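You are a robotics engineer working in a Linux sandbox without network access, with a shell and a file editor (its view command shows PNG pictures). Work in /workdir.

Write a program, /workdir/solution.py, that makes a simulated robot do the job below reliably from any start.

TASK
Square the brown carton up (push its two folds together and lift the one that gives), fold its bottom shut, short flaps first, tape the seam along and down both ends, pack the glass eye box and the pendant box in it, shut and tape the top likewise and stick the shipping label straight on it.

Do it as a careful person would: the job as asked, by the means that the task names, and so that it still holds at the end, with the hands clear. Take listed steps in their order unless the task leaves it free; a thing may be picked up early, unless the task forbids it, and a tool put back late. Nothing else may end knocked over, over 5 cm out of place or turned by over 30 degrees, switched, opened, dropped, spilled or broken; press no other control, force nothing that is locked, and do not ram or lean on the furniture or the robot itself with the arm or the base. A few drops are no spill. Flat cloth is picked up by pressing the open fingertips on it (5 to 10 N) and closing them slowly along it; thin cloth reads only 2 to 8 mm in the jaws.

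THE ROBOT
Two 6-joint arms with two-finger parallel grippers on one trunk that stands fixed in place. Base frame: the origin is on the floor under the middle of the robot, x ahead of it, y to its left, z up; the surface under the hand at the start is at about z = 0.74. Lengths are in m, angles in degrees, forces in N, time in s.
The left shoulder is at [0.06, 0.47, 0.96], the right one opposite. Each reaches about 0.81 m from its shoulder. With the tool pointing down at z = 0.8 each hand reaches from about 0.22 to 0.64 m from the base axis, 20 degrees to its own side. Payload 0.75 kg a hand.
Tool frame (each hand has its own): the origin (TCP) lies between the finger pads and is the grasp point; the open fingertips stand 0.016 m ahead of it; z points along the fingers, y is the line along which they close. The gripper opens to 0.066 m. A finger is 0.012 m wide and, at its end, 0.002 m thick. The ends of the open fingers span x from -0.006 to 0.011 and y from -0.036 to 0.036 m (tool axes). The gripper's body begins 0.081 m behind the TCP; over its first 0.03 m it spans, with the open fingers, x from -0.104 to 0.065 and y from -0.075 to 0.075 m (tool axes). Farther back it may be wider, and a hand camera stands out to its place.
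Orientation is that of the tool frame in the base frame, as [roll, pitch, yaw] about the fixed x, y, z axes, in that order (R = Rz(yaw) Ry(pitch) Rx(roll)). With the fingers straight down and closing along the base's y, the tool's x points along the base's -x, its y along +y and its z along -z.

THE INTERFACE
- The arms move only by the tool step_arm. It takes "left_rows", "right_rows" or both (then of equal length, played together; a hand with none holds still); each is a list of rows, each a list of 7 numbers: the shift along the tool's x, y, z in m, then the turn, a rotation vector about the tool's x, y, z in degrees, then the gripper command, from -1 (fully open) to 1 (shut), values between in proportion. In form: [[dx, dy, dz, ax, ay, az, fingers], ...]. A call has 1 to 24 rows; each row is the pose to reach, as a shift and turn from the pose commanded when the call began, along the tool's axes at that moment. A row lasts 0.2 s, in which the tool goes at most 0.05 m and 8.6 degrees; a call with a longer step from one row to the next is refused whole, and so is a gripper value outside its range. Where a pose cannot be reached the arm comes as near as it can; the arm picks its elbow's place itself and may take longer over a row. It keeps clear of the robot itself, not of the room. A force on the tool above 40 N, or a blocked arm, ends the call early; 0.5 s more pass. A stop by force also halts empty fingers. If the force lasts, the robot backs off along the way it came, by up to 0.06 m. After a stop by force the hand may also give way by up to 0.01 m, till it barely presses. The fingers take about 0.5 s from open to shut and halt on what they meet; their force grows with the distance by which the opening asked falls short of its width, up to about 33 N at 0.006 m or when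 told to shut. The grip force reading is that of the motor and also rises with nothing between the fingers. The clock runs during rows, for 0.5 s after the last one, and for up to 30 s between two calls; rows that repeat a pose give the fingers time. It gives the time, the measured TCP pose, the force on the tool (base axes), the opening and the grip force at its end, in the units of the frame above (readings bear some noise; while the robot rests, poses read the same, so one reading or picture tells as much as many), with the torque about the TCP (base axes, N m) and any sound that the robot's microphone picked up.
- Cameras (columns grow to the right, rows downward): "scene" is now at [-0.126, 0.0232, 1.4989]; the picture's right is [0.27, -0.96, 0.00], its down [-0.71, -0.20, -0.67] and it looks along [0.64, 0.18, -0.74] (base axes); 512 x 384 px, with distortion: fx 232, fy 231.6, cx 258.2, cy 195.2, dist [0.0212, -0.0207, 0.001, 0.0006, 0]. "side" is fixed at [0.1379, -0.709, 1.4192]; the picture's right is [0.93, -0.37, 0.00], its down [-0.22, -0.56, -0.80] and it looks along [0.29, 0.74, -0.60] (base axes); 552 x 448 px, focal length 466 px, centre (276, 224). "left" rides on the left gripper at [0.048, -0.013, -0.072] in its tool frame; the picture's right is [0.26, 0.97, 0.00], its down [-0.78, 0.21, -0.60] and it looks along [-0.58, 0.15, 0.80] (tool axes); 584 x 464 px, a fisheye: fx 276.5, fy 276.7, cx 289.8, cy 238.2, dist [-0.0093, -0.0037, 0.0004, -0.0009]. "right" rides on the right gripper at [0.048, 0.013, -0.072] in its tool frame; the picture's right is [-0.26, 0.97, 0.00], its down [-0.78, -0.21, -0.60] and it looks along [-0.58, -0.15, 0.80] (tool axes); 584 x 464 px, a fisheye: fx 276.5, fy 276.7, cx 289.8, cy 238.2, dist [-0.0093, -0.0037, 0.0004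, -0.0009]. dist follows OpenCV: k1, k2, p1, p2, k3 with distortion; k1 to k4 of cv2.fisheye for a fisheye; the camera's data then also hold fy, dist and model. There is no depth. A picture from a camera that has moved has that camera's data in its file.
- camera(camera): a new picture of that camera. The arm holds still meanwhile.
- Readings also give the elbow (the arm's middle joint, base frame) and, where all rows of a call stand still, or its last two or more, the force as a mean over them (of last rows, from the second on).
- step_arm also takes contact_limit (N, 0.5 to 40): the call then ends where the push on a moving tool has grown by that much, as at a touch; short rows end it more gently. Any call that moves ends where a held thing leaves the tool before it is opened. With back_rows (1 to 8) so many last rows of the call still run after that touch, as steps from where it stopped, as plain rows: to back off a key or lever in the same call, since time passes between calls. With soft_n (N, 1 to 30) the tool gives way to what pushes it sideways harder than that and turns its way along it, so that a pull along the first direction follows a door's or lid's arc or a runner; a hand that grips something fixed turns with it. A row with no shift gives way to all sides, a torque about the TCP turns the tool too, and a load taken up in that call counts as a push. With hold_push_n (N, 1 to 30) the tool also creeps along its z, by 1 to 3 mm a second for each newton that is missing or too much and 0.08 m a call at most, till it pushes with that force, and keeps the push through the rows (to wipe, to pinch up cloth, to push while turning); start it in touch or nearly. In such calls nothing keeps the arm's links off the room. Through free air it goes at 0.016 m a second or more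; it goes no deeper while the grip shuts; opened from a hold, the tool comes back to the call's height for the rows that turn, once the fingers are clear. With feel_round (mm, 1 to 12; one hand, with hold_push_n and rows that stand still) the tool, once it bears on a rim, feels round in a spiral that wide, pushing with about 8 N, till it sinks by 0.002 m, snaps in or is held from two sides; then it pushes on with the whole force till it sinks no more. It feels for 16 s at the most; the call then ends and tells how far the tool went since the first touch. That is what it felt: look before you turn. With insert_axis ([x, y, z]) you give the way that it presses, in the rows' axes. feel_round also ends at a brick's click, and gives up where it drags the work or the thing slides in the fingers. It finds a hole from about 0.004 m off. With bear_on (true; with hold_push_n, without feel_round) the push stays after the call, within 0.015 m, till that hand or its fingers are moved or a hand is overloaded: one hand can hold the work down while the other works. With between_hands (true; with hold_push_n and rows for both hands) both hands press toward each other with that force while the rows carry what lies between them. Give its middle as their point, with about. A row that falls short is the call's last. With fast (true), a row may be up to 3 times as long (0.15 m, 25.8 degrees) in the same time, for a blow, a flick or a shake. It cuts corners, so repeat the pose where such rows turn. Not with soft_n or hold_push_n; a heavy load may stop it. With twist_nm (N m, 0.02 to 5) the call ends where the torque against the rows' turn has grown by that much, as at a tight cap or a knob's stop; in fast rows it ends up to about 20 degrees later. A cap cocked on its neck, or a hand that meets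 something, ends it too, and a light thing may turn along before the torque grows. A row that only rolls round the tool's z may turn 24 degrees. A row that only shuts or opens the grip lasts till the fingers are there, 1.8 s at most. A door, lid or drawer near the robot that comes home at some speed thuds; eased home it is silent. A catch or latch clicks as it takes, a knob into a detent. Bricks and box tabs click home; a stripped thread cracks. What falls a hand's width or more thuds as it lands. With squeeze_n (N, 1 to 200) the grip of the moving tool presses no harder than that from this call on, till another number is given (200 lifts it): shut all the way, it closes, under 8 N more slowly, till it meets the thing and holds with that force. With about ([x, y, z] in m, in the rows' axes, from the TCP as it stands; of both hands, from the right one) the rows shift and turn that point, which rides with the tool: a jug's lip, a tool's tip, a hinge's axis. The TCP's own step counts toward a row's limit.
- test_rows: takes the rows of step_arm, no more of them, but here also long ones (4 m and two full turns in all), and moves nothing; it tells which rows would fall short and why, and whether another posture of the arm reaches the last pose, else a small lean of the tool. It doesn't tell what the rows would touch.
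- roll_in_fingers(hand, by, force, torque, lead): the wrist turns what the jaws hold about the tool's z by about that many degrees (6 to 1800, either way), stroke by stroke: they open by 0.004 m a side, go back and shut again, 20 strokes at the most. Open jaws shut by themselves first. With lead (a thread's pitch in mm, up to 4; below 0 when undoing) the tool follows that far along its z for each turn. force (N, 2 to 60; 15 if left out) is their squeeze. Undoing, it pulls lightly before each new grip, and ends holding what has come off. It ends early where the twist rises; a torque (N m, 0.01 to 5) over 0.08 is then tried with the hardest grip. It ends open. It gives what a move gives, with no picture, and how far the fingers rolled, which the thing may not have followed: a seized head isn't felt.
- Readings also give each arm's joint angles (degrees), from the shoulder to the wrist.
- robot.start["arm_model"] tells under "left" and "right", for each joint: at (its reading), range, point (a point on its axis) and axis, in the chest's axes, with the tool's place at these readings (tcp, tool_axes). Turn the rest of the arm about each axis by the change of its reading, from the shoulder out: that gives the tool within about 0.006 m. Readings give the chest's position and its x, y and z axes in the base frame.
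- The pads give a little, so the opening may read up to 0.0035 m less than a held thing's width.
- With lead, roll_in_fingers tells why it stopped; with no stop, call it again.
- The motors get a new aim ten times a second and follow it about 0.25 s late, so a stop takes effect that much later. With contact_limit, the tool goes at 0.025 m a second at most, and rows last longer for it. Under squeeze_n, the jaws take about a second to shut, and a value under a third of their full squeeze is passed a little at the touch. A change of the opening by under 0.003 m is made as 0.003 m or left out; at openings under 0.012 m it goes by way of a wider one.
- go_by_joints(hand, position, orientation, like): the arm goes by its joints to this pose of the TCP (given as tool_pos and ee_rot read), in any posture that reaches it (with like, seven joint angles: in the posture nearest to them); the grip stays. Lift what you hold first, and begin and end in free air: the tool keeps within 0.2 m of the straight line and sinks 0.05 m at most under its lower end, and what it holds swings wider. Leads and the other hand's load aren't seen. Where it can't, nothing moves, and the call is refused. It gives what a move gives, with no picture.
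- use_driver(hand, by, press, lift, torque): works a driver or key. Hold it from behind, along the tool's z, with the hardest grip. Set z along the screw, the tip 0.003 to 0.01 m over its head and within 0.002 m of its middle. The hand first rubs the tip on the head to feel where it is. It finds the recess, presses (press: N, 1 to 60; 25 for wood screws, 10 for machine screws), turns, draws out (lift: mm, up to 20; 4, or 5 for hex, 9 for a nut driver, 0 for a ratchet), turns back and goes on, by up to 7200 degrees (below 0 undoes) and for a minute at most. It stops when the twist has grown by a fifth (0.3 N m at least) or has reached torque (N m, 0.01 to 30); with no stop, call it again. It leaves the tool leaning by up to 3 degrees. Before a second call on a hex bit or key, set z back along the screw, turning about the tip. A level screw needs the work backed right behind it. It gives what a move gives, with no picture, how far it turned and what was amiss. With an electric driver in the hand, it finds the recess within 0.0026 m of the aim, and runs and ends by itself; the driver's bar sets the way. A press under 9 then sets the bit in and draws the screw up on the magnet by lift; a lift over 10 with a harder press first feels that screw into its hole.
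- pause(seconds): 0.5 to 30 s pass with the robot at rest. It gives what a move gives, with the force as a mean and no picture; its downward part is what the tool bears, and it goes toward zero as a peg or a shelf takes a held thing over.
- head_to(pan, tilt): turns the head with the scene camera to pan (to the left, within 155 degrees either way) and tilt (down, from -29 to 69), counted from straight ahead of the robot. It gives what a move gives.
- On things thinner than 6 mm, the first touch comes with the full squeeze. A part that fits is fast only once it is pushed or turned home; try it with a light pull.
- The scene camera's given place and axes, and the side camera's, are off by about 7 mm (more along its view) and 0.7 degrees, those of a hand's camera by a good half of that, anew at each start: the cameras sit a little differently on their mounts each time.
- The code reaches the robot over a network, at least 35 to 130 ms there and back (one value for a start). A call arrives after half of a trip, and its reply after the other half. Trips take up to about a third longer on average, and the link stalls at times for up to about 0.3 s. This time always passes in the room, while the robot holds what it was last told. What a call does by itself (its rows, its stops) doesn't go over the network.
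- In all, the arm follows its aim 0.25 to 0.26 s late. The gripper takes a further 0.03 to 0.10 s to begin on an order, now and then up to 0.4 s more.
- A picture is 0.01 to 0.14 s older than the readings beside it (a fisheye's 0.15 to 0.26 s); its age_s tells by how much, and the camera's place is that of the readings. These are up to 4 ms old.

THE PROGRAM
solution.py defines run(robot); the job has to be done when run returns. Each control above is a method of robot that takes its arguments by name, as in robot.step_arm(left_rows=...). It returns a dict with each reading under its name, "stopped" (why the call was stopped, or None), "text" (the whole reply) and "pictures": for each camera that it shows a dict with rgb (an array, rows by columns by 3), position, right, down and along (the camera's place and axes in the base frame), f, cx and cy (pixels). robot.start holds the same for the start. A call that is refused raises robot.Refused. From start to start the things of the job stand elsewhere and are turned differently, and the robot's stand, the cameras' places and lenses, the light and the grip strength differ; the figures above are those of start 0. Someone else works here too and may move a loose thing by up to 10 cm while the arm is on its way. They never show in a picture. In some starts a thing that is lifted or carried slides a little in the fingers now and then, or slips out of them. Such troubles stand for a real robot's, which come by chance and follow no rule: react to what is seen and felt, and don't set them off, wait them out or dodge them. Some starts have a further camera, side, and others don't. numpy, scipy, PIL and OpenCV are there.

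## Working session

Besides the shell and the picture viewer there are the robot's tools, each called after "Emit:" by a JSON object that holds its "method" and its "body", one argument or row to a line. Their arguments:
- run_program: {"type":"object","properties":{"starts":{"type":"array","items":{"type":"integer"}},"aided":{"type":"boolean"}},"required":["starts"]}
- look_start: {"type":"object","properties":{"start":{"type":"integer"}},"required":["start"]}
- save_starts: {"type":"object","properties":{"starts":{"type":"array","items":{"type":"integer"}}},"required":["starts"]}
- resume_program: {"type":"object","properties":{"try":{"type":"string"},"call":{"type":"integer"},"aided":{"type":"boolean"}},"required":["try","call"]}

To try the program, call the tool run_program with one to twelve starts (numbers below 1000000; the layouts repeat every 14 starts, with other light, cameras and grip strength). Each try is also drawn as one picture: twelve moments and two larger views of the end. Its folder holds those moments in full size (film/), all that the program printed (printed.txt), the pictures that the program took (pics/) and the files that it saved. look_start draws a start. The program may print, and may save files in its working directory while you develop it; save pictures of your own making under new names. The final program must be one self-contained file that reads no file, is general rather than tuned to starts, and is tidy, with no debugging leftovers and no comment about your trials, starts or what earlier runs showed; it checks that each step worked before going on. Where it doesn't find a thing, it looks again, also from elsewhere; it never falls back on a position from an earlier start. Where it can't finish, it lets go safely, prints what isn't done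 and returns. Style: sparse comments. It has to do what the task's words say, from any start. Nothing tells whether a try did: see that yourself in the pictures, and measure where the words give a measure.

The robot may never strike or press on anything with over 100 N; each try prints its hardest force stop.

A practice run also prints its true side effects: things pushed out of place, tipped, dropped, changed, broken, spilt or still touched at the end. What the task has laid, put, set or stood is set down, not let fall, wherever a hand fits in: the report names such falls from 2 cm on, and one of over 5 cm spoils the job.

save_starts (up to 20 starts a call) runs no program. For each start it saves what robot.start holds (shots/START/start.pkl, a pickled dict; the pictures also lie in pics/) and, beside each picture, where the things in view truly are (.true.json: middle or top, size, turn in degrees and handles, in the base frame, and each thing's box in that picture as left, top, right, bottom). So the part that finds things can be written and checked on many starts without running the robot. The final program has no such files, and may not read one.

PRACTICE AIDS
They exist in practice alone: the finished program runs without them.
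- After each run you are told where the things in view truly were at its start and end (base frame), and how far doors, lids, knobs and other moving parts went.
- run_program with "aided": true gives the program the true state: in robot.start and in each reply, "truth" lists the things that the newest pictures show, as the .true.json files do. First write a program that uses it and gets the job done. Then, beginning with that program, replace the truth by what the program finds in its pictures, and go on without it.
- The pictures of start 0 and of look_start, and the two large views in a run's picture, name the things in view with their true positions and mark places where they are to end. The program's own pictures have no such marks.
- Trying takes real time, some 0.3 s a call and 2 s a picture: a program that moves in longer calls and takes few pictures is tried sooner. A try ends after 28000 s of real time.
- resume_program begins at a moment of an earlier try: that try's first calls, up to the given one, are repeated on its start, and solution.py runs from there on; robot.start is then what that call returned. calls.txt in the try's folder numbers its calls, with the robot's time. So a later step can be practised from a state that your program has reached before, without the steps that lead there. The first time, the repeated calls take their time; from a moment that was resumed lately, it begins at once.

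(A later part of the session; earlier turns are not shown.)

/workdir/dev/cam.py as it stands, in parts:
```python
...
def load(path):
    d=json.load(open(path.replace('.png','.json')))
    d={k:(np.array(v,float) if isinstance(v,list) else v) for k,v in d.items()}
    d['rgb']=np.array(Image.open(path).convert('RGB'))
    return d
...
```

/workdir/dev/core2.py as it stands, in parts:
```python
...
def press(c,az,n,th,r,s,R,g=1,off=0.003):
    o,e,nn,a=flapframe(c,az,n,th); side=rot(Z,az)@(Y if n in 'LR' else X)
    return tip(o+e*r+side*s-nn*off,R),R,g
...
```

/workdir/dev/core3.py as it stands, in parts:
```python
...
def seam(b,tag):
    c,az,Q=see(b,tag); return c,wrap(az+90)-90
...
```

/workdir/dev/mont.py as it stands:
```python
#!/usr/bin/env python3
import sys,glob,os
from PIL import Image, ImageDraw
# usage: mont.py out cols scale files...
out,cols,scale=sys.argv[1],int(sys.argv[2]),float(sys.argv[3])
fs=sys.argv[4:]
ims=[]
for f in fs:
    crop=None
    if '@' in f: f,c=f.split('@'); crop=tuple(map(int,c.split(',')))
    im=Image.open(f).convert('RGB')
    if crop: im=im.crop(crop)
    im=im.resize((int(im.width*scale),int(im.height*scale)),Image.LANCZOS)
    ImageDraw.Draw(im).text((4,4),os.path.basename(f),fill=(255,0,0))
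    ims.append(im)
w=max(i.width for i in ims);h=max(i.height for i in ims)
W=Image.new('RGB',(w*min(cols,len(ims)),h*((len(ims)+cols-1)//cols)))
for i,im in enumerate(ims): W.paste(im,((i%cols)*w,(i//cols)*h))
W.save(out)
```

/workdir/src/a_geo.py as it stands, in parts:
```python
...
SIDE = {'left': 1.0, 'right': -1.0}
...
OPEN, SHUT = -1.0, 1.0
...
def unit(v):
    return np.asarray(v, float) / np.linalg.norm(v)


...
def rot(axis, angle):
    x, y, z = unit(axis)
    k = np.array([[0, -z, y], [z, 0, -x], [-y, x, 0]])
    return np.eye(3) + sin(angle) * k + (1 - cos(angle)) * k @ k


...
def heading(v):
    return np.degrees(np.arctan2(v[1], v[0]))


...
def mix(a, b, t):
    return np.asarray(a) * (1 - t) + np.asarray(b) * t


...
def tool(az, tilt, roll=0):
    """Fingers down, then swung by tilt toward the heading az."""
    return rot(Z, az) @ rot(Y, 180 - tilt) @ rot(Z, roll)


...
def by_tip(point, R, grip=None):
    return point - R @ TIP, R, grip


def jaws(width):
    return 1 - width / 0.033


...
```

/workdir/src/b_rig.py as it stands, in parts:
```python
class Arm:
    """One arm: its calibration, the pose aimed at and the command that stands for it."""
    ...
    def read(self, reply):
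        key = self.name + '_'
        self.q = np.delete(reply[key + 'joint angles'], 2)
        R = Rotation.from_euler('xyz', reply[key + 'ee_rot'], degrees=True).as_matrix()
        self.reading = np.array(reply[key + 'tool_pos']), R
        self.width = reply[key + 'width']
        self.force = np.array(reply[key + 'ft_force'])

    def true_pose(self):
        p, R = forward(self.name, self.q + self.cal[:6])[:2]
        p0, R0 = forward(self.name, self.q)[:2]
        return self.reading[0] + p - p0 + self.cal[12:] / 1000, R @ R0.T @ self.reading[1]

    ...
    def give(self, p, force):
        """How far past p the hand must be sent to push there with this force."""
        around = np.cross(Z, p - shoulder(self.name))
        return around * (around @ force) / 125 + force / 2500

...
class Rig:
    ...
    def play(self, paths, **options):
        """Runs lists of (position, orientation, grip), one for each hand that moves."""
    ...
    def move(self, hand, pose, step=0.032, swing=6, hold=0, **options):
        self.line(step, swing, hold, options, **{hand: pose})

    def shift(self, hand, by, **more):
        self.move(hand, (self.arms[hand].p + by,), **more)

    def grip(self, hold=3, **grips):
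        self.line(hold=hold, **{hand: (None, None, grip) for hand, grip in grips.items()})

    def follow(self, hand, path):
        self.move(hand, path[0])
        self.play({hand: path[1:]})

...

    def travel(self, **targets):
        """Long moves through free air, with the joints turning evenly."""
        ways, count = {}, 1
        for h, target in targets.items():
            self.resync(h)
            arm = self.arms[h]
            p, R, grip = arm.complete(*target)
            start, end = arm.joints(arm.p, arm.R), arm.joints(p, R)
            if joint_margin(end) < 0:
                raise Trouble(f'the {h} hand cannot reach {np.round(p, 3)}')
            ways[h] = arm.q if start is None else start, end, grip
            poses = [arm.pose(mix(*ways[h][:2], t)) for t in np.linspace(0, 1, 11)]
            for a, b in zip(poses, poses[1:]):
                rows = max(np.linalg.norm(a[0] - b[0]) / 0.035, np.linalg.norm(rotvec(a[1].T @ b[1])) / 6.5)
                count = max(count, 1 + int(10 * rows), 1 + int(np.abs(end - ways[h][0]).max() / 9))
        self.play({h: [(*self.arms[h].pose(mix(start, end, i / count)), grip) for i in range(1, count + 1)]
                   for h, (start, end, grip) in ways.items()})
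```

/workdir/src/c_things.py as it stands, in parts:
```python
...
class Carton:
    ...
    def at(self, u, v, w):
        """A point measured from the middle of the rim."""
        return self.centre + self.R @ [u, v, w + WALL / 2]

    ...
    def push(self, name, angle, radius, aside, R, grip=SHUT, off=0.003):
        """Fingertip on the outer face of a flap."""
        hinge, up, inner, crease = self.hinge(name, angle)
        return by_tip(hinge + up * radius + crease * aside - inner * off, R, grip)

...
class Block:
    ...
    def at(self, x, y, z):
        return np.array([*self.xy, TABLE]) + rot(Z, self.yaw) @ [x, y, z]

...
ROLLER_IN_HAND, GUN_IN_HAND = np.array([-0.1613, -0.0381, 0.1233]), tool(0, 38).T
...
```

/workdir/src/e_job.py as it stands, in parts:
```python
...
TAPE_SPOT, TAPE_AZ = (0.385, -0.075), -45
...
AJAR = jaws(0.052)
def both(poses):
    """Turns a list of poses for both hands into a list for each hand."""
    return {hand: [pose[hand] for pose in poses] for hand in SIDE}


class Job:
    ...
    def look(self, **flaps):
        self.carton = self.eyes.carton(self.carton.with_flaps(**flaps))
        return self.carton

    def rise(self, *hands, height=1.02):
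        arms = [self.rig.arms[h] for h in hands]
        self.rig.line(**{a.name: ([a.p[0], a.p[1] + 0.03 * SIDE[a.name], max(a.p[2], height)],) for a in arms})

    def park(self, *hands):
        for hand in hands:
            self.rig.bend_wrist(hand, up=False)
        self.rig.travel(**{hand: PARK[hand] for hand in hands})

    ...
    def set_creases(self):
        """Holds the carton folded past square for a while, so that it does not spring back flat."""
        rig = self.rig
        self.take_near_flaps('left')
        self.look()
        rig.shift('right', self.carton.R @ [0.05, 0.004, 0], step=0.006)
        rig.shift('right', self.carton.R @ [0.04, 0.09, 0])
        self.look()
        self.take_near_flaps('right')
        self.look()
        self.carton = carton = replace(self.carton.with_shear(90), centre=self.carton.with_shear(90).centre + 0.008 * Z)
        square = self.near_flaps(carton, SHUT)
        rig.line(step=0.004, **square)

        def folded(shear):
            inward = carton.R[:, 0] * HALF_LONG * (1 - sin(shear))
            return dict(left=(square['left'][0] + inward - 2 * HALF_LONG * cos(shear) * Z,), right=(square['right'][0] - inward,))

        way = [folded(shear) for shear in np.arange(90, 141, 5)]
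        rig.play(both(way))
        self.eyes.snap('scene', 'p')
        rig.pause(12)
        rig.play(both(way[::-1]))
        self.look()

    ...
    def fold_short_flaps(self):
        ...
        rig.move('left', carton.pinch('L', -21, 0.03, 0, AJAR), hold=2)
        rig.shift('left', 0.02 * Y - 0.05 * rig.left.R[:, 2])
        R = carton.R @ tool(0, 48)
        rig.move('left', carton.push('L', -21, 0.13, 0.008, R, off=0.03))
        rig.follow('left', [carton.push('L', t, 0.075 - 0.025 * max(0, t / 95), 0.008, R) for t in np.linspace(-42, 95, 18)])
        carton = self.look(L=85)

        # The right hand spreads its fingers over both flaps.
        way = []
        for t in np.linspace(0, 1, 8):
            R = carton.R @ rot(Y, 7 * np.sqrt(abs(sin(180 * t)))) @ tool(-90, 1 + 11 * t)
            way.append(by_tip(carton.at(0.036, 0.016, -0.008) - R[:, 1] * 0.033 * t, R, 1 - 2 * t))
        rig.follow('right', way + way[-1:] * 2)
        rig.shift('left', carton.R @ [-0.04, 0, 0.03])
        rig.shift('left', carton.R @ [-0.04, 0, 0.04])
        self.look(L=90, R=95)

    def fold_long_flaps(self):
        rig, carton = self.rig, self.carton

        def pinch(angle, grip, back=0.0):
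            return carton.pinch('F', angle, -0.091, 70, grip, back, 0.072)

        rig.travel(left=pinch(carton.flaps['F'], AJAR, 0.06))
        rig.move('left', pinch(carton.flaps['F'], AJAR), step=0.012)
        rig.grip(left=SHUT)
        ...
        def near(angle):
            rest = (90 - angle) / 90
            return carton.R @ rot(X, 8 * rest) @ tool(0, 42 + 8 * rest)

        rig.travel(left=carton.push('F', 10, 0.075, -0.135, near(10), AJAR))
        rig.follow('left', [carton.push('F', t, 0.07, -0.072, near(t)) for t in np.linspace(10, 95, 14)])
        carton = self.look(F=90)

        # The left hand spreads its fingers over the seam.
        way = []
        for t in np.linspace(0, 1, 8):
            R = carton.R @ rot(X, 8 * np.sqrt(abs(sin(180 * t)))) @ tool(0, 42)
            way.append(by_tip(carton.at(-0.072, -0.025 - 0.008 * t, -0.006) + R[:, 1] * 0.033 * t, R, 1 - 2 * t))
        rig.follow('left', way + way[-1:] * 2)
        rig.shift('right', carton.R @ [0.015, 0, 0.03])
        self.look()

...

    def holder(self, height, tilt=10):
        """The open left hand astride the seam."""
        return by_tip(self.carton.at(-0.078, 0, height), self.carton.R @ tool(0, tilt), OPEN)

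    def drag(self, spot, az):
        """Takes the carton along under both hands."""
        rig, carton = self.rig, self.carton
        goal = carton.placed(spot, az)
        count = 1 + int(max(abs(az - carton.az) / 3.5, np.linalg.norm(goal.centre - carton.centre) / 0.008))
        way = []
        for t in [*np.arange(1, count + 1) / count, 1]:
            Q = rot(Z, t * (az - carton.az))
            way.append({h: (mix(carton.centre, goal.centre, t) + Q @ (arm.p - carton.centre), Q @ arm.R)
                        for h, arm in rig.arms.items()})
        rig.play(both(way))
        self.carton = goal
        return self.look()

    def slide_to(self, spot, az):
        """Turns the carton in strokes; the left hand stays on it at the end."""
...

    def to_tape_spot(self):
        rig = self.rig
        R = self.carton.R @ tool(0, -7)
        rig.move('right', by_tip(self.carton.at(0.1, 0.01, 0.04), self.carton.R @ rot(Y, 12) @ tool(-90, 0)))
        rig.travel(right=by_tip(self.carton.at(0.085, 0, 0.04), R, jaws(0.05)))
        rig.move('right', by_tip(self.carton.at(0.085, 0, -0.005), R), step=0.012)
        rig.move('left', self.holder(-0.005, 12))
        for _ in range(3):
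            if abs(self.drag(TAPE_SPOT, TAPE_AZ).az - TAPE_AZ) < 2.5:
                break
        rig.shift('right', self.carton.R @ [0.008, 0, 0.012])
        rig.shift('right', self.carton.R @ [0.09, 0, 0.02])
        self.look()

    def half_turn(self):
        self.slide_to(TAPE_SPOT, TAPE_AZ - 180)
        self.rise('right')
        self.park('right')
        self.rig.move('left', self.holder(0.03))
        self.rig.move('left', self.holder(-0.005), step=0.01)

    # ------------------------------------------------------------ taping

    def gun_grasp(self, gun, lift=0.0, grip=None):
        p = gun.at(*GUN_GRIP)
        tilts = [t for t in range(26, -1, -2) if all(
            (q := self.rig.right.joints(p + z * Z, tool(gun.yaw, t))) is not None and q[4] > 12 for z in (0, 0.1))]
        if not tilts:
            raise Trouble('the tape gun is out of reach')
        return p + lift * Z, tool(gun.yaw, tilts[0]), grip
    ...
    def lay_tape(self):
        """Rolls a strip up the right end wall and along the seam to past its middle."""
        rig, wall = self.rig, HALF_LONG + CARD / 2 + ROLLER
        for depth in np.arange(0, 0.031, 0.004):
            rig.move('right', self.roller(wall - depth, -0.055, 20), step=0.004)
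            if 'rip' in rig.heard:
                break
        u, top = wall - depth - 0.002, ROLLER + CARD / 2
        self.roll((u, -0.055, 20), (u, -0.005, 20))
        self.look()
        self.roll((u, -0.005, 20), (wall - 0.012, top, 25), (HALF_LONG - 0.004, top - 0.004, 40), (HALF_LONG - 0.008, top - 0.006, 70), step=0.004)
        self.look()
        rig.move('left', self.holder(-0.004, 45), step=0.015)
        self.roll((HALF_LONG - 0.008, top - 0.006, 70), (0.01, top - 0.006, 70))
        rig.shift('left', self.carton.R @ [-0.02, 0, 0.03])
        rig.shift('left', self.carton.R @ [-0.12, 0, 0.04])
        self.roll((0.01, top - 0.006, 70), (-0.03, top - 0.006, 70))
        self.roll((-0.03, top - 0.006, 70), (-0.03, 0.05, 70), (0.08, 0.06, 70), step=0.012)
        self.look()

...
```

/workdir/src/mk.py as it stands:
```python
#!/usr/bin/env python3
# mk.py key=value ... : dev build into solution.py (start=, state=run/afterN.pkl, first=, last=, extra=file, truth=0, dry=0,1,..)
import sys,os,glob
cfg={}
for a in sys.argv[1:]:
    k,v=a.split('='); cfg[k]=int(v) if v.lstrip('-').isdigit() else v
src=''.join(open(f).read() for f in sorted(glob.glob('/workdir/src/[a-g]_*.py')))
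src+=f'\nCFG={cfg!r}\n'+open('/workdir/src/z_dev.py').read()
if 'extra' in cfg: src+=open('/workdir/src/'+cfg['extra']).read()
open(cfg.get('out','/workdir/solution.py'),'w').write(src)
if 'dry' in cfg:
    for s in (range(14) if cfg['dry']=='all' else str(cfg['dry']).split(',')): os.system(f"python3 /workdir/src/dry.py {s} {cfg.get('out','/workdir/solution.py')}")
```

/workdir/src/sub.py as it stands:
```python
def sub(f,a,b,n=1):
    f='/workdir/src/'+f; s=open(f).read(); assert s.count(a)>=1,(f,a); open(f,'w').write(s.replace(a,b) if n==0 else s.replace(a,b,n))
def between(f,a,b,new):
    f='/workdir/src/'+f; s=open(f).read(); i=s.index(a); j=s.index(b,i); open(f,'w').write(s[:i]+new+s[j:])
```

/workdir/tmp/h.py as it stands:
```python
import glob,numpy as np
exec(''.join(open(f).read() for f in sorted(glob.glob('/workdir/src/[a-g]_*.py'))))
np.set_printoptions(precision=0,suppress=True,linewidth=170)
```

```bash
cd /workdir/src
python3 - <<'E'
from sub import *
between('e_job.py',"    def fold_long_flaps(self):","        # The left hand spreads",'''    def crease(self, hand, name, pinch, angle):
        """Bends a flap in a pinch, which leaves the light carton where it is, and lets it go at rest."""
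        rig, start = self.rig, self.carton.flaps[name]
        rig.travel(**{hand: pinch(start, AJAR, 0.05)})
        rig.move(hand, pinch(start, AJAR), step=0.012)
        rig.grip(**{hand: SHUT})
        way = (*np.arange(start, angle, 4.5), *[angle] * 4, *np.arange(angle, 0.55 * angle, -5))
        rig.play({hand: [pinch(t, SHUT) for t in way]})
        rig.move(hand, pinch(angle / 2, AJAR), hold=2)
        rig.move(hand, pinch(angle / 2, AJAR, 0.055))
        return self.look(**{name: angle / 2})

    def fold_long_flaps(self):
        rig, carton = self.rig, self.carton
        carton = self.crease('left', 'F', lambda t, grip, back=0.0: carton.pinch('F', t, -0.089, 70, grip, back, 0.07), 78)

        def near(angle):
            rest = (90 - angle) / 90
            return carton.R @ rot(X, 8 * rest) @ tool(0, 42 + 8 * rest)

        rig.travel(left=carton.push('F', 18, 0.075, -0.135, near(18), AJAR))
        rig.follow('left', [carton.push('F', t, 0.07, -0.075, near(t)) for t in np.linspace(18, 98, 14)])
        carton = self.look(F=90)

        def far_pinch(angle, grip, back=0.0):
            p, R, _ = carton.pinch('K', angle, 0.066, -22, grip, back, 0.078)
            return p, R @ rot(Z, 180), grip

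        rig.move('right', by_tip(carton.at(0.02, 0.016, 0.04), carton.R @ rot(Y, 12) @ tool(-90, 6), SHUT), step=0.015)
        rig.move('right', by_tip(carton.at(0.08, 0.02, 0.125), carton.R @ rot(Y, 25) @ tool(-110, 0)))
        carton = self.crease('right', 'K', far_pinch, 57)

        def far(angle):
            rest = (90 - angle) / 90
            return carton.R @ rot(X, -14 * rest) @ tool(180, 22 + 16 * rest)

        rig.move('right', carton.push('K', 8, 0.135, 0.075, far(8), AJAR))
        rig.follow('right', [carton.push('K', t, 0.075 - 0.012 * t / 90, 0.066, far(t)) for t in np.linspace(8, 97, 16)])
        carton = self.look(K=90)

''')
sub('e_job.py',"rig.shift('right', carton.R @ [0.015, 0, 0.03])","rig.shift('right', carton.R @ [0.04, 0, 0.03])")
sub('e_job.py',"        rig.move('right', by_tip(self.carton.at(0.1, 0.01, 0.04), self.carton.R @ rot(Y, 12) @ tool(-90, 0)))\n","")
sub('e_job.py',"by_tip(self.carton.at(0.085, 0, 0.04), R, jaws(0.05))","by_tip(self.carton.at(0.1, 0, 0.04), R, jaws(0.05))")
E
python3 mk.py start=0 state=066_start0/after4.pkl last=6 dry=0 cc=1
```

```text
[0] calls 126 t 121 
  5:fold_long_flaps: L body-carton=4@99, hands=9@101, R jump=-54@106, R body-carton=2@112 
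  6:to_tape_spot: hands=15@122
```

```bash
cd /workdir/src; python3 - <<'E'
from sub import *
sub('e_job.py',"carton.pinch('K', angle, 0.066, -22, grip, back, 0.078)","carton.pinch('K', angle, 0.076, -9, grip, back, 0.078)")
sub('e_job.py',"carton.at(0.02, 0.016, 0.04), carton.R @ rot(Y, 12) @ tool(-90, 6), SHUT)","carton.at(0.035, 0.016, 0.03), carton.R @ rot(Y, 12) @ tool(-90, 8), SHUT)")
E
python3 mk.py start=0 state=066_start0/after4.pkl last=6 dry=0 cc=1
```

```text
[0] calls 126 t 121 
  5:fold_long_flaps: L body-carton=4@99, hands=13@107, R body-carton=2@112 
  6:to_tape_spot: hands=15@122
```

Emit:
{"method": "resume_program", "body": {
  "try": "066_start0",
  "call": 88,
  "aided": true
}}

```text
start 0: the program ran to its end; ended at 220 s after 42 calls; force stops 0; side effects: carton front bottom is still touched; picture: runs/069_start0/film.png
truly, at the start (base frame, m): brown carton middle [0.412, -0.028, 0.742], turned -90.0 degrees; glass eye box middle [0.297, 0.156, 0.765], turned -52.0 degrees; brown carton inside top [0.375, -0.028, 0.836], turned -90.0 degrees; pendant box middle [0.402, 0.206, 0.76], turned 94.0 degrees; shipping label middle [0.51, 0.18, 0.815], turned -90.0 degrees; brown carton left bottom flap middle [0.326, -0.015, 0.749], turned to 0.0 degrees (shut 90.0, open 0.0); brown carton front bottom flap middle [0.322, -0.028, 0.742], turned to 0.0 degrees (shut 90.0, open 0.0); brown carton left wall middle [0.412, -0.015, 0.749], turned to 2.0 degrees (shut 90.0, open 0.0); brown carton back bottom flap middle [0.322, -0.212, 0.752], turned to 0.0 degrees (shut 90.0, open 0.0); brown carton back wall middle [0.412, -0.212, 0.752], turned to 178.0 degrees (shut 90.0, open 0.0); brown carton right bottom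 flap middle [0.326, -0.225, 0.745], turned to -0.0 degrees (shut 90.0, open 0.0); brown carton left top flap middle [0.498, -0.015, 0.749], turned to 0.0 degrees (shut 90.0, open 0.0); brown carton front top flap middle [0.502, -0.028, 0.742], turned to 0.0 degrees (shut 90.0, open 0.0); brown carton right wall middle [0.412, -0.225, 0.745], turned to 2.0 degrees (shut 90.0, open 0.0); brown carton back top flap middle [0.502, -0.212, 0.752], turned to 0.0 degrees (shut 90.0, open 0.0); brown carton right top flap middle [0.498, -0.225, 0.745], turned to -0.0 degrees (shut 90.0, open 0.0)
truly, at the end (base frame, m): brown carton middle [0.316, -0.143, 0.876], turned -47.0 degrees; glass eye box middle [0.297, 0.156, 0.765], turned -52.0 degrees; brown carton inside top [0.385, -0.079, 0.914], turned -47.0 degrees; pendant box middle [0.402, 0.206, 0.76], turned 94.0 degrees; shipping label middle [0.51, 0.18, 0.815], turned -90.0 degrees; brown carton left bottom flap middle [0.346, -0.038, 0.916], turned to 89.8 degrees (shut 90.0, open 0.0); brown carton front bottom flap middle [0.351, -0.111, 0.92], turned to 90.0 degrees (shut 90.0, open 0.0); brown carton left wall middle [0.315, -0.003, 0.876], turned to 87.9 degrees (shut 90.0, open 0.0); brown carton right wall middle [0.46, -0.16, 0.876], turned to 87.9 degrees (shut 90.0, open 0.0); brown carton right bottom flap middle [0.429, -0.124, 0.916], turned to 89.8 degrees (shut 90.0, open 0.0); brown carton back bottom flap middle [0.431, -0.045, 0.948], turned to 53.3 degrees (shut 90.0, open 0.0); brown carton left top flap middle [0.315, -0.003, 0.79], turned to 0.0 degrees (shut 90.0, open 0.0); brown carton front top flap middle [0.319, -0.141, 0.786], turned to 3.7 degrees (shut 90.0, open 0.0); brown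 carton right top flap middle [0.46, -0.16, 0.79], turned to -0.0 degrees (shut 90.0, open 0.0); brown carton back wall middle [0.459, -0.02, 0.876], turned to 92.1 degrees (shut 90.0, open 0.0); brown carton back top flap middle [0.459, -0.019, 0.786], turned to -0.2 degrees (shut 90.0, open 0.0)
truly, parts that move: brown carton left bottom flap turns from 90 (shut) to 0 (open) degrees: 0 at the start, 0 to 92.9 on the way, 89.8 at the end; brown carton front bottom flap turns from 90 (shut) to 0 (open) degrees: 0 at the start, -0.8 to 90.4 on the way, 90 at the end; brown carton left wall turns from 90 (shut) to 0 (open) degrees: 2 at the start, 2 to 89.6 on the way, 87.9 at the end; brown carton back bottom flap turns from 90 (shut) to 0 (open) degrees: 0 at the start, -4.4 to 90.3 on the way, 53.3 at the end; brown carton back wall turns from 90 (shut) to 0 (open) degrees: 178 at the start, 90.4 to 178 on the way, 92.1 at the end; brown carton right bottom flap turns from 90 (shut) to 0 (open) degrees: -0 at the start, -0 to 99.2 on the way, 89.8 at the end; brown carton left top flap turns from 90 (shut) to 0 (open) degrees: 0 at the start, 0 to 0 on the way, 0 at the end; brown carton front top flap turns from 90 (shut) to 0 (open) degrees: 0 at the start, -7.9 to 3.7 on the way, 3.7 at the end
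```

```bash
W=150 /workdir/lg
```

```text
/workdir/runs/069_start0/
STEP 5 fold_long_flaps
89 152s l(281,51,1006) e0,-1,-2 r1 F3,-3,-1 w51.8  
90 154s l(287,4,989) e2,1,0 r0 F-1,3,0 w51.8  
91 156s l(287,4,989) e1,-1,1 r0 F-3,4,1 w2.4  
93 163s l(336,11,970) e0,0,0 r0 F2,-3,-1 w2.4  
94 164s l(332,10,973) e1,1,-2 r1 F4,-3,-3 w52.1  
95 165s l(337,63,988) e2,1,-3 r0 F3,-2,-2 w52.1  
  SEE 96 (393,-73,876) az-82.2 sh89.4 L92 R99 F38 K-4 foot [300. -84. 876.] tilt 90
97 168s l(300,62,1004) e-1,-2,1 r1 F2,-2,-1 w52.1  
98 169s l(306,2,999) e-1,1,-1 r0 F-1,4,0 w0.0  
99 172s l(358,8,926) e-2,-6,11 r2 F-6,8,10 w0.0  
  SEE 100 (394,-72,876) az-82.4 sh89.4 L92 R99 F90 K-4 foot [300. -84. 876.] tilt 90
101 173s r(415,-108,965) e1,2,-2 r0 F6,5,1 w0.0  
102 175s r(423,-155,1059) e0,-1,-3 r0 F5,2,2 w0.0  
103 178s r(507,-143,1046) e1,-2,0 r0 F-6,-4,-3 w51.8  
104 180s r(503,-136,997) e-1,-1,0 r0 F-7,-4,-2 w51.8  
105 182s r(503,-136,997) e-1,-1,-1 r0 F-6,-4,0 w2.4  
106 187s r(456,-142,985) e2,-3,-1 r0 F-3,-3,0 w2.4  
107 188s r(460,-141,988) e-1,1,-1 r0 F-4,-3,-1 w51.8  
108 189s r(436,-153,1035) e0,1,-1 r0 F2,2,-2 w51.8  
  SEE 109 (395,-74,876) az-83.0 sh89.5 L90 R90 F90 K26 foot [301. -85. 876.] tilt 90
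110 192s r(486,-147,1067) e0,-1,-1 r0 F-7,-2,-3 w51.8  
111 193s r(493,-137,1007) e-1,-1,-4 r1 F1,0,1 w0.0  
112 196s r(435,-140,930) e4,-2,12 r1 F-1,-3,16 w0.0  
  SEE 113 (399,-73,876) az-83.0 sh89.5 L90 R90 F90 K90 foot [305. -84. 876.] tilt 90
114 197s l(364,4,927) e0,-3,11 r1 F-6,6,10 w0.0  
115 200s l(389,7,927) e0,-4,11 r1 F-6,4,7 w65.9  
116 201s r(440,-179,960) e-1,-2,-1 r0 F6,3,0 w0.0  
  SEE 117 (398,-75,876) az-83.8 sh89.5 L90 R90 F90 K90 foot [304. -84. 876.] tilt 90
SAVED after5 call 117
STEP 6 to_tape_spot
119 208s r(410,-179,975) e0,-1,1 r0 F0,0,-3 w49.4  
120 209s r(408,-164,930) e5,-5,11 r1 F-1,-6,17 w50.0  
121 211s l(390,3,930) e0,-3,7 r1 F-3,2,4 w65.9  
122 214s l(329,-19,930) e11,6,6 r1 F0,6,5 w65.6 r(448,-138,930) e1,-1,10 r1 F-7,-6,11 w50.2  
  SEE 123 (415,-61,875) az-66.3 sh89.4 L90 R90 F90 K90 foot [328. -98. 876.] tilt 90
124 217s l(290,-67,930) e15,6,7 r1 F0,9,5 w65.9 r(444,-135,930) e5,-3,11 r2 F-5,-6,10 w50.0  
  SEE 125 (393,-76,876) az-48.2 sh89.3 L90 R90 F90 K90 foot [ 322. -138.  876.] tilt 90
126 218s l(282,-73,930) e17,5,7 r1 F1,8,4 w65.9 r(439,-131,930) e8,-7,11 r2 F-3,-6,9 w50.0  
  SEE 127 (392,-76,876) az-48.0 sh89.3 L90 R90 F90 K90 foot [ 321. -139.  876.] tilt 90
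128 219s r(445,-137,942) e2,0,6 r1 F-2,-2,0 w49.4  
129 220s r(505,-204,962) e1,-3,0 r1 F-6,-3,-2 w49.4  
  SEE 130 (388,-82,876) az-47.3 sh87.9 L90 R90 F90 K53 foot [ 316. -143.  876.] tilt 90
SAVED after6 call 130
```

```bash
cd /workdir/src
python3 - <<'E'
from sub import *
sub('b_rig.py',"    def travel(self, **targets):",'''    def press(self, hand, pose, depth=0.009):
        """Goes down onto a surface and sinks the aim this far below it, about a newton a millimetre."""
        arm = self.arms[hand]
        self.move(hand, pose, step=0.01)
        for _ in range(2):
            missing = depth - (arm.true_pose()[0][2] - arm.p[2])
            if abs(missing) > 0.0015:
                self.shift(hand, -missing * Z)

    def travel(self, **targets):''')
between('e_job.py',"    def holder(self","    def drag(",'''    def holder(self, hand, height, tilt=5):
        """An open hand astride the seam."""
        R = self.carton.R @ (tool(32, tilt) if hand == 'left' else tool(0, -tilt))
        return by_tip(self.carton.at(-0.076 * SIDE[hand], 0, height), R, OPEN)

    def seat(self, hand):
        """Sets a hand on the seam anew while the other one holds the flaps down."""
        rig = self.rig
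        rig.move(hand, (rig.arms[hand].true_pose()[0] + 0.016 * Z,))
        rig.move(hand, self.holder(hand, 0.018))
        rig.press(hand, self.holder(hand, -0.004))

''')
between('e_job.py',"    def to_tape_spot(self):","    # ------------------------------------------------------------ taping",'''    def to_tape_spot(self):
        rig = self.rig
        p, R, _ = self.holder('right', 0.04)
        rig.travel(right=(p + 0.025 * self.carton.R[:, 0], R, OPEN))
        rig.press('right', self.holder('right', -0.004))
        self.seat('left')
        for _ in range(4):
            carton = self.drag(TAPE_SPOT, TAPE_AZ)
            self.seat('left')
            if abs(carton.az - TAPE_AZ) < 3 and np.linalg.norm(carton.centre[:2] - TAPE_SPOT) < 0.012:
                break
            self.seat('right')
            self.look()
        rig.shift('right', self.carton.R @ [0.008, 0, 0.02])
        rig.shift('right', self.carton.R @ [0.09, 0, 0.02])
        self.look()

    def half_turn(self):
        self.slide_to(TAPE_SPOT, TAPE_AZ - 180)
        self.rise('right')
        self.park('right')
        self.rig.move('left', self.holder('left', 0.03))
        self.rig.press('left', self.holder('left', -0.004))

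''')
sub('e_job.py',"self.holder(-0.004, 45)","self.holder('left', -0.004, 45)")
between('e_job.py',"        way = []\n        for t in [*np.arange(1, count + 1) / count, 1]:","        rig.play(both(way))\n        self.carton = goal",'''        way = []
        for t in [*np.arange(1, count + 1) / count, 1, 1]:
            Q, poses = rot(Z, t * (az - carton.az)), {}
            for hand, arm in rig.arms.items():
                offset = Q @ (arm.p - carton.centre)
                p = mix(carton.centre, goal.centre, t) + offset
                motion = goal.centre - carton.centre + np.radians(az - carton.az) * np.cross(Z, offset)
                poses[hand] = p + arm.give(p, min(1, t * count / 3) * 4 * unit(motion)), Q @ arm.R
            way.append(poses)
''')
E
python3 mk.py start=0 state=069_start0/after5.pkl last=10 dry=0 cc=1
```

```text
[0] calls 180 t 167 
  6:to_tape_spot: hands=10@135 
  7:take_gun: R table=-2@147 
  10:put_gun_back: R table=-1@177
```

Emit:
{"method": "resume_program", "body": {
  "try": "069_start0",
  "call": 117,
  "aided": true
}}

```text
start 0: the program ran to its end; ended at 308 s after 82 calls; force stops 0; side effects: parcel gun is still touched; picture: runs/070_start0/film.png
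truly, at the start (base frame, m): brown carton middle [0.412, -0.028, 0.742], turned -90.0 degrees; glass eye box middle [0.297, 0.156, 0.765], turned -52.0 degrees; brown carton inside top [0.375, -0.028, 0.836], turned -90.0 degrees; pendant box middle [0.402, 0.206, 0.76], turned 94.0 degrees; shipping label middle [0.51, 0.18, 0.815], turned -90.0 degrees; brown carton left bottom flap middle [0.326, -0.015, 0.749], turned to 0.0 degrees (shut 90.0, open 0.0); brown carton front bottom flap middle [0.322, -0.028, 0.742], turned to 0.0 degrees (shut 90.0, open 0.0); brown carton left wall middle [0.412, -0.015, 0.749], turned to 2.0 degrees (shut 90.0, open 0.0); brown carton back bottom flap middle [0.322, -0.212, 0.752], turned to 0.0 degrees (shut 90.0, open 0.0); brown carton back wall middle [0.412, -0.212, 0.752], turned to 178.0 degrees (shut 90.0, open 0.0); brown carton right bottom flap middle [0.326, -0.225, 0.745], turned to -0.0 degrees (shut 90.0, open 0.0); brown carton left top flap middle [0.498, -0.015, 0.749], turned to 0.0 degrees (shut 90.0, open 0.0); brown carton front top flap middle [0.502, -0.028, 0.742], turned to 0.0 degrees (shut 90.0, open 0.0); brown carton right wall middle [0.412, -0.225, 0.745], turned to 2.0 degrees (shut 90.0, open 0.0); brown carton back top flap middle [0.502, -0.212, 0.752], turned to 0.0 degrees (shut 90.0, open 0.0); brown carton right top flap middle [0.498, -0.225, 0.745], turned to -0.0 degrees (shut 90.0, open 0.0)
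truly, at the end (base frame, m): brown carton middle [0.268, -0.051, 0.876], turned -59.0 degrees; glass eye box middle [0.297, 0.156, 0.765], turned -52.0 degrees; brown carton inside top [0.348, -0.002, 0.914], turned -59.0 degrees; pendant box middle [0.402, 0.206, 0.76], turned 94.0 degrees; shipping label middle [0.51, 0.18, 0.815], turned -90.0 degrees; red tape gun middle [0.458, -0.175, 1.022], turned 139.0 degrees; brown carton left bottom flap middle [0.317, 0.046, 0.917], turned to 89.0 degrees (shut 90.0, open 0.0); brown carton left wall middle [0.294, 0.086, 0.876], turned to 88.0 degrees (shut 90.0, open 0.0); brown carton front bottom flap middle [0.3, -0.032, 0.948], turned to 52.9 degrees (shut 90.0, open 0.0); brown carton back bottom flap middle [0.4, 0.022, 0.948], turned to 53.0 degrees (shut 90.0, open 0.0); brown carton left top flap middle [0.295, 0.086, 0.79], turned to 0.6 degrees (shut 90.0, open 0.0); brown carton back wall middle [0.432, 0.042, 0.876], turned to 92.0 degrees (shut 90.0, open 0.0); brown carton right bottom flap middle [0.382, -0.055, 0.917], turned to 89.0 degrees (shut 90.0, open 0.0); brown carton right wall middle [0.405, -0.096, 0.876], turned to 88.0 degrees (shut 90.0, open 0.0); brown carton front top flap middle [0.267, -0.051, 0.786], turned to -0.3 degrees (shut 90.0, open 0.0); brown carton back top flap middle [0.431, 0.041, 0.786], turned to 1.2 degrees (shut 90.0, open 0.0)
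truly, parts that move: brown carton left bottom flap turns from 90 (shut) to 0 (open) degrees: 0 at the start, 0 to 92.9 on the way, 89 at the end; brown carton front bottom flap turns from 90 (shut) to 0 (open) degrees: 0 at the start, -0.8 to 90.4 on the way, 52.9 at the end; brown carton left wall turns from 90 (shut) to 0 (open) degrees: 2 at the start, 2 to 89.6 on the way, 88 at the end; brown carton back bottom flap turns from 90 (shut) to 0 (open) degrees: 0 at the start, -4.4 to 90.3 on the way, 53 at the end; brown carton back wall turns from 90 (shut) to 0 (open) degrees: 178 at the start, 90.4 to 178 on the way, 92 at the end; brown carton right bottom flap turns from 90 (shut) to 0 (open) degrees: -0 at the start, -0 to 99.2 on the way, 89 at the end; brown carton left top flap turns from 90 (shut) to 0 (open) degrees: 0 at the start, 0 to 0.6 on the way, 0.6 at the end; brown carton front top flap turns from 90 (shut) to 0 (open) degrees: 0 at the start, -7.2 to 0.8 on the way, -0.3 at the end
```

```bash
W=140 /workdir/lg
```

```text
/workdir/runs/070_start0/
STEP 6 to_tape_spot
119 208s r(410,-179,975) e1,0,0 r0 F1,2,-2 w65.9  
120 210s r(407,-154,931) e4,-7,9 r1 F-4,-8,19 w65.9  
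121 211s l(391,4,953) e2,2,-2 r0 F1,0,-2 w65.9  
122 213s l(391,0,953) e0,0,-1 r0 F-5,7,-2 w65.9  
123 214s l(391,0,931) e0,1,5 r1 F4,-5,6 w65.9  
124 215s l(391,0,927) e1,0,9 r1 F3,-2,8 w65.9  
125 219s l(322,-27,927) e20,10,8 r3 F-1,9,7 w65.6 r(441,-128,931) e3,-2,9 r2 F-7,-7,10 w65.9  
  SEE 126 (408,-68,876) az-68.3 sh89.4 L90 R90 F90 K90 foot [ 319. -102.  876.] tilt 90
127 220s l(343,-17,952) e2,2,0 r0 F-3,7,-2 w65.9  
128 221s l(380,2,953) e2,1,-2 r0 F-1,2,-2 w65.9  
129 222s l(380,2,931) e2,2,5 r1 F4,-6,4 w65.9  
130 223s l(380,2,927) e2,2,9 r1 F3,-4,7 w65.9  
131 224s r(444,-130,956) e1,0,2 r0 F-1,-1,-2 w65.9  
132 226s r(437,-142,953) e1,0,-3 r0 F7,5,1 w65.9  
133 227s r(437,-142,931) e2,0,10 r1 F-1,-2,16 w65.9  
  SEE 134 (408,-68,876) az-68.3 sh89.4 L90 R90 F90 K90 foot [ 321. -102.  876.] tilt 90
135 230s l(321,-28,927) e24,12,9 r3 F1,8,7 w65.3 r(436,-126,931) e2,-3,10 r2 F-7,-7,11 w65.9  
  SEE 136 (406,-67,876) az-62.7 sh89.0 L90 R90 F90 K90 foot [ 321. -109.  876.] tilt 90
137 231s l(345,-15,952) e-1,1,-4 r0 F-3,7,-2 w65.9  
138 232s l(372,0,953) e0,2,-5 r0 F5,-7,1 w65.9  
139 233s l(372,0,931) e0,1,5 r1 F3,-4,6 w65.9  
140 234s l(372,0,927) e1,1,9 r1 F1,-2,8 w65.9  
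141 235s r(439,-128,957) e0,1,3 r0 F-2,-1,-2 w65.9  
142 236s r(443,-138,953) e1,0,-1 r0 F5,4,1 w65.9  
143 237s r(443,-138,931) e2,-1,10 r1 F1,1,16 w65.9  
  SEE 144 (408,-67,876) az-63.0 sh89.0 L90 R90 F90 K90 foot [ 323. -109.  876.] tilt 90
145 240s l(320,-28,927) e22,13,9 r2 F-1,11,8 w65.9 r(433,-125,931) e4,-4,10 r2 F-7,-8,11 w65.9  
  SEE 146 (398,-68,876) az-58.0 sh88.5 L90 R90 F90 K90 foot [ 317. -116.  876.] tilt 90
147 241s l(342,-16,952) e1,3,-5 r0 F-3,5,-2 w65.9  
148 242s l(359,-4,953) e-1,2,-5 r0 F5,-8,1 w65.9  
149 243s l(359,-4,931) e-1,2,5 r1 F3,-5,6 w65.9  
150 244s l(359,-4,927) e-1,2,9 r1 F0,0,10 w65.9  
151 245s r(438,-128,957) e1,0,4 r0 F-2,-2,-2 w65.9  
152 246s r(441,-135,953) e0,0,-2 r0 F5,5,1 w65.9  
153 247s r(441,-135,931) e1,0,10 r1 F2,1,17 w65.9  
  SEE 154 (401,-67,876) az-57.9 sh88.4 L90 R90 F90 K90 foot [ 320. -115.  876.] tilt 90
155 249s l(320,-28,927) e22,11,9 r3 F0,8,6 w65.6 r(433,-125,931) e5,-5,10 r1 F-5,-6,10 w65.9  
  SEE 156 (398,-69,876) az-56.7 sh88.4 L90 R90 F90 K90 foot [ 318. -119.  876.] tilt 90
157 250s l(342,-17,952) e2,1,-2 r0 F-4,6,-1 w65.9  
158 251s l(358,-6,953) e2,2,-6 r1 F4,-9,1 w65.9  
159 253s l(358,-6,931) e2,1,5 r1 F2,-4,5 w65.9  
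160 253s l(358,-6,927) e2,2,9 r1 F3,-4,9 w65.9  
161 254s r(439,-129,957) e0,1,3 r0 F-2,-1,-2 w65.9  
162 255s r(442,-136,953) e1,0,-3 r1 F6,5,1 w65.9  
163 256s r(442,-136,931) e3,0,10 r1 F0,-1,17 w65.9  
  SEE 164 (401,-68,876) az-56.6 sh88.3 L90 R90 F90 K90 foot [ 321. -117.  876.] tilt 90
165 257s r(447,-142,951) e1,0,-2 r0 F0,0,-2 w65.9  
166 259s r(496,-218,971) e2,0,1 r0 F-5,-4,-2 w65.9  
  SEE 167 (399,-69,876) az-56.5 sh88.3 L90 R90 F89 K90 foot [ 318. -119.  876.] tilt 90
SAVED after6 call 167
STEP 7 take_gun
168 260s r(496,-248,1020) e1,-1,-2 r0 F0,1,-2 w65.9  
169 263s r(417,-450,905) e1,-2,0 r0 F4,0,-1 w51.8  
171 264s r(417,-450,805) e1,-3,0 r0 F0,0,2 w51.8  
172 265s r(417,-448,805) e2,-1,-1 r0 F1,0,1 w51.8  
173 266s r(417,-450,765) e0,0,-1 r0 F1,0,1 w51.8  
174 268s r(417,-450,765) e0,0,-1 r0 F-1,0,4 w21.6  
175 270s r(417,-450,805) e0,-1,-3 r1 F1,0,-7 w21.6  
176 273s r(387,-450,1045) e0,-2,-6 r1 F1,0,-6 w21.6  
SAVED after7 call 176
STEP 8 bring_gun
  SEE 177 (398,-70,876) az-56.8 sh88.3 L90 R90 F88 K90 foot [ 318. -119.  876.] tilt 90
179 281s r(603,-378,1030) e0,0,-5 r2 F-5,1,-4 w21.6  
180 282s r(588,-356,898) e-3,0,-7 r2 F0,-1,-2 w21.6  
181 283s r(584,-349,898) e-1,0,-10 r1 F5,-1,-8 w21.6  
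182 284s r(585,-349,905) e-1,0,-11 r2 F0,0,-7 w21.6  
183 285s r(585,-349,908) e-1,0,-9 r2 F3,0,-8 w21.6  
SAVED after8 call 183
STEP 9 lay_tape
184 286s r(577,-339,898) e-1,-1,-8 r2 F5,-2,-6 w21.6  
185 287s r(575,-336,898) e-1,-2,-9 r1 F5,-1,-8 w21.6  
186 288s r(573,-332,898) e1,-6,-9 r2 F6,-2,-7 w21.6  
187 289s r(571,-329,898) e2,-10,-9 r2 F5,-3,-7 w21.6  
188 290s r(568,-326,898) e3,-14,-9 r2 F7,-4,-7 w21.6  
189 291s r(566,-322,898) e5,-17,-8 r3 F7,-6,-7 w21.6  
190 292s r(564,-319,898) e7,-21,-8 r3 F7,-6,-6 w21.6  
191 293s r(562,-316,898) e8,-24,-7 r3 F9,-6,-7 w21.6  
192 295s r(561,-314,948) e6,-21,-10 r4 F4,-4,-8 w21.9  
  SEE 193 (398,-70,876) az-56.6 sh88.3 L90 R90 F88 K89 foot [ 318. -119.  876.] tilt 90
194 300s r(512,-239,1103) e1,0,-11 r1 F2,1,-6 w21.9  
  SEE 195 (398,-70,876) az-56.6 sh88.3 L90 R90 F88 K89 foot [ 318. -119.  876.] tilt 90
196 302s l(347,-2,928) e0,-1,9 r1 F-1,-2,6 w65.9  
197 306s r(463,-165,1103) e19,-26,-10 r8 F9,-4,-3 w25.1 # rip 
198 306s l(336,15,958) e2,4,-1 r1 F1,-2,2 w65.9  
199 308s l(270,115,998) e-1,0,-1 r1 F0,-2,-1 w65.9  
199 308s r(463,-165,1103) e0,0,-11 r2 F5,2,-4 w21.9  
ERROR Trouble('the right hand cannot reach [ 0.445 -0.137  1.103]') lay_tape:905 roll:879 play:988 play:273 commands:203
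```

```bash
cd /workdir/runs/070_start0; ls film pics | tr '\n' ' '; c=@190,60,450,260; python3 /workdir/dev/mont.py /workdir/tmp/m.png 2 2.2 $(ls pics/*.png | tail -2 | sed "s/$/$c/") $(ls film/*.png | tail -2 | sed "s/$/$c/")
```

```text
film: 00_150s.png 01_172s.png 02_192s.png 03_213s.png 04_227s.png 05_237s.png 06_240s.png 07_249s.png 08_259s.png 09_273s.png 10_295s.png 11_308s.png  pics: 148_scene.json 148_scene.png 158_scene.json 158_scene.png 166_scene.json 166_scene.png 168_scene.json 168_scene.png 176_scene.json 176_scene.png 178_scene.json 178_scene.png 186_scene.json 186_scene.png 188_scene.json 188_scene.png 196_scene.json 196_scene.png 199_scene.json 199_scene.png 202_right.json 202_right.png 210_scene.json 210_scene.png 227_scene.json 227_scene.png 229_scene.json 229_scene.png 
```

View /workdir/tmp/m.png

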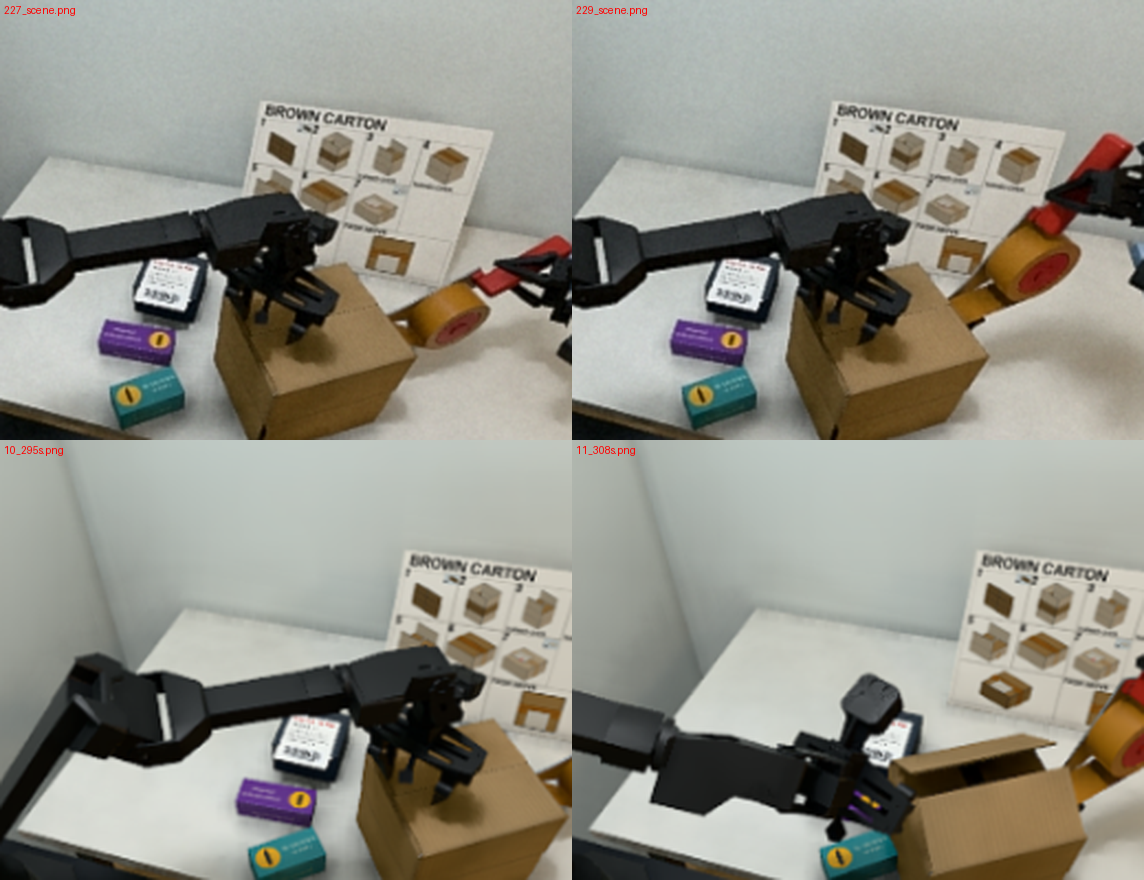

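```bash
cd /workdir/src; cat > /workdir/tmp/s2.py <<'E'
exec(open('/workdir/tmp/h.py').read()); import pickle,sys
np.set_printoptions(precision=1)
for f in sys.argv[1:]:
    pic,T,info,arms=pickle.load(open(f,'rb')); q,cal,rd,w=arms['right']; a=Arm('right'); a.q,a.cal,a.reading=q,cal,rd; p,R=a.true_pose()
    g=T['red tape gun']; G=R@GUN_IN_HAND; roller=p+R@ROLLER_IN_HAND; c=roller-G@np.array([0.1425,-0.0515,0.002])
    print(f[-7:],'model c',c*1000,'true',np.array(g['centre'])*1000,'diff gun axes',G.T@(np.array(g['centre'])-c)*1000,'yaw',round(heading(G[:,0])),g['yaw'],'tilt',round(np.degrees(np.arccos(G[2,2]))),g.get('tilt'),'roller',roller*1000)
print({k:v for k,v in g.items() if k!='box'}); print([k for k in T if 'carton' not in k])
E
python3 /workdir/tmp/s2.py /workdir/runs/070_start0/see{177,193,195}.pkl
```

```text
177.pkl model c [ 440.7 -429.5 1017.4] true [ 448. -426. 1026.] diff gun axes [ 4.2  2.1 10.9] yaw 10 10.0 tilt 21 18 roller [ 581.7 -456.6  968.8]
193.pkl model c [ 540.9 -291.8  901.2] true [ 534. -302.  888.] diff gun axes [ 0.7 13.9 11.4] yaw 121 124.0 tilt 91 91 roller [ 459.7 -164.3  890.7]
195.pkl model c [ 507.3 -232.7 1030.7] true [ 508. -245. 1023.] diff gun axes [ 3.7 12.7  6. ] yaw 127 125.0 tilt 89 90 roller [ 450.  -154.6  914.1]
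{'name': 'red tape gun', 'centre': [0.508, -0.245, 1.023], 'size': [0.307, 0.125, 0.058], 'yaw': 125.0, 'tilt': 90, 'foot_top_z': [0.859, 1.188], 'handles': [[0.513, -0.252, 1.118]]}
['glass eye box', 'pendant box', 'shipping label', 'red tape gun', 'label feeder']
```

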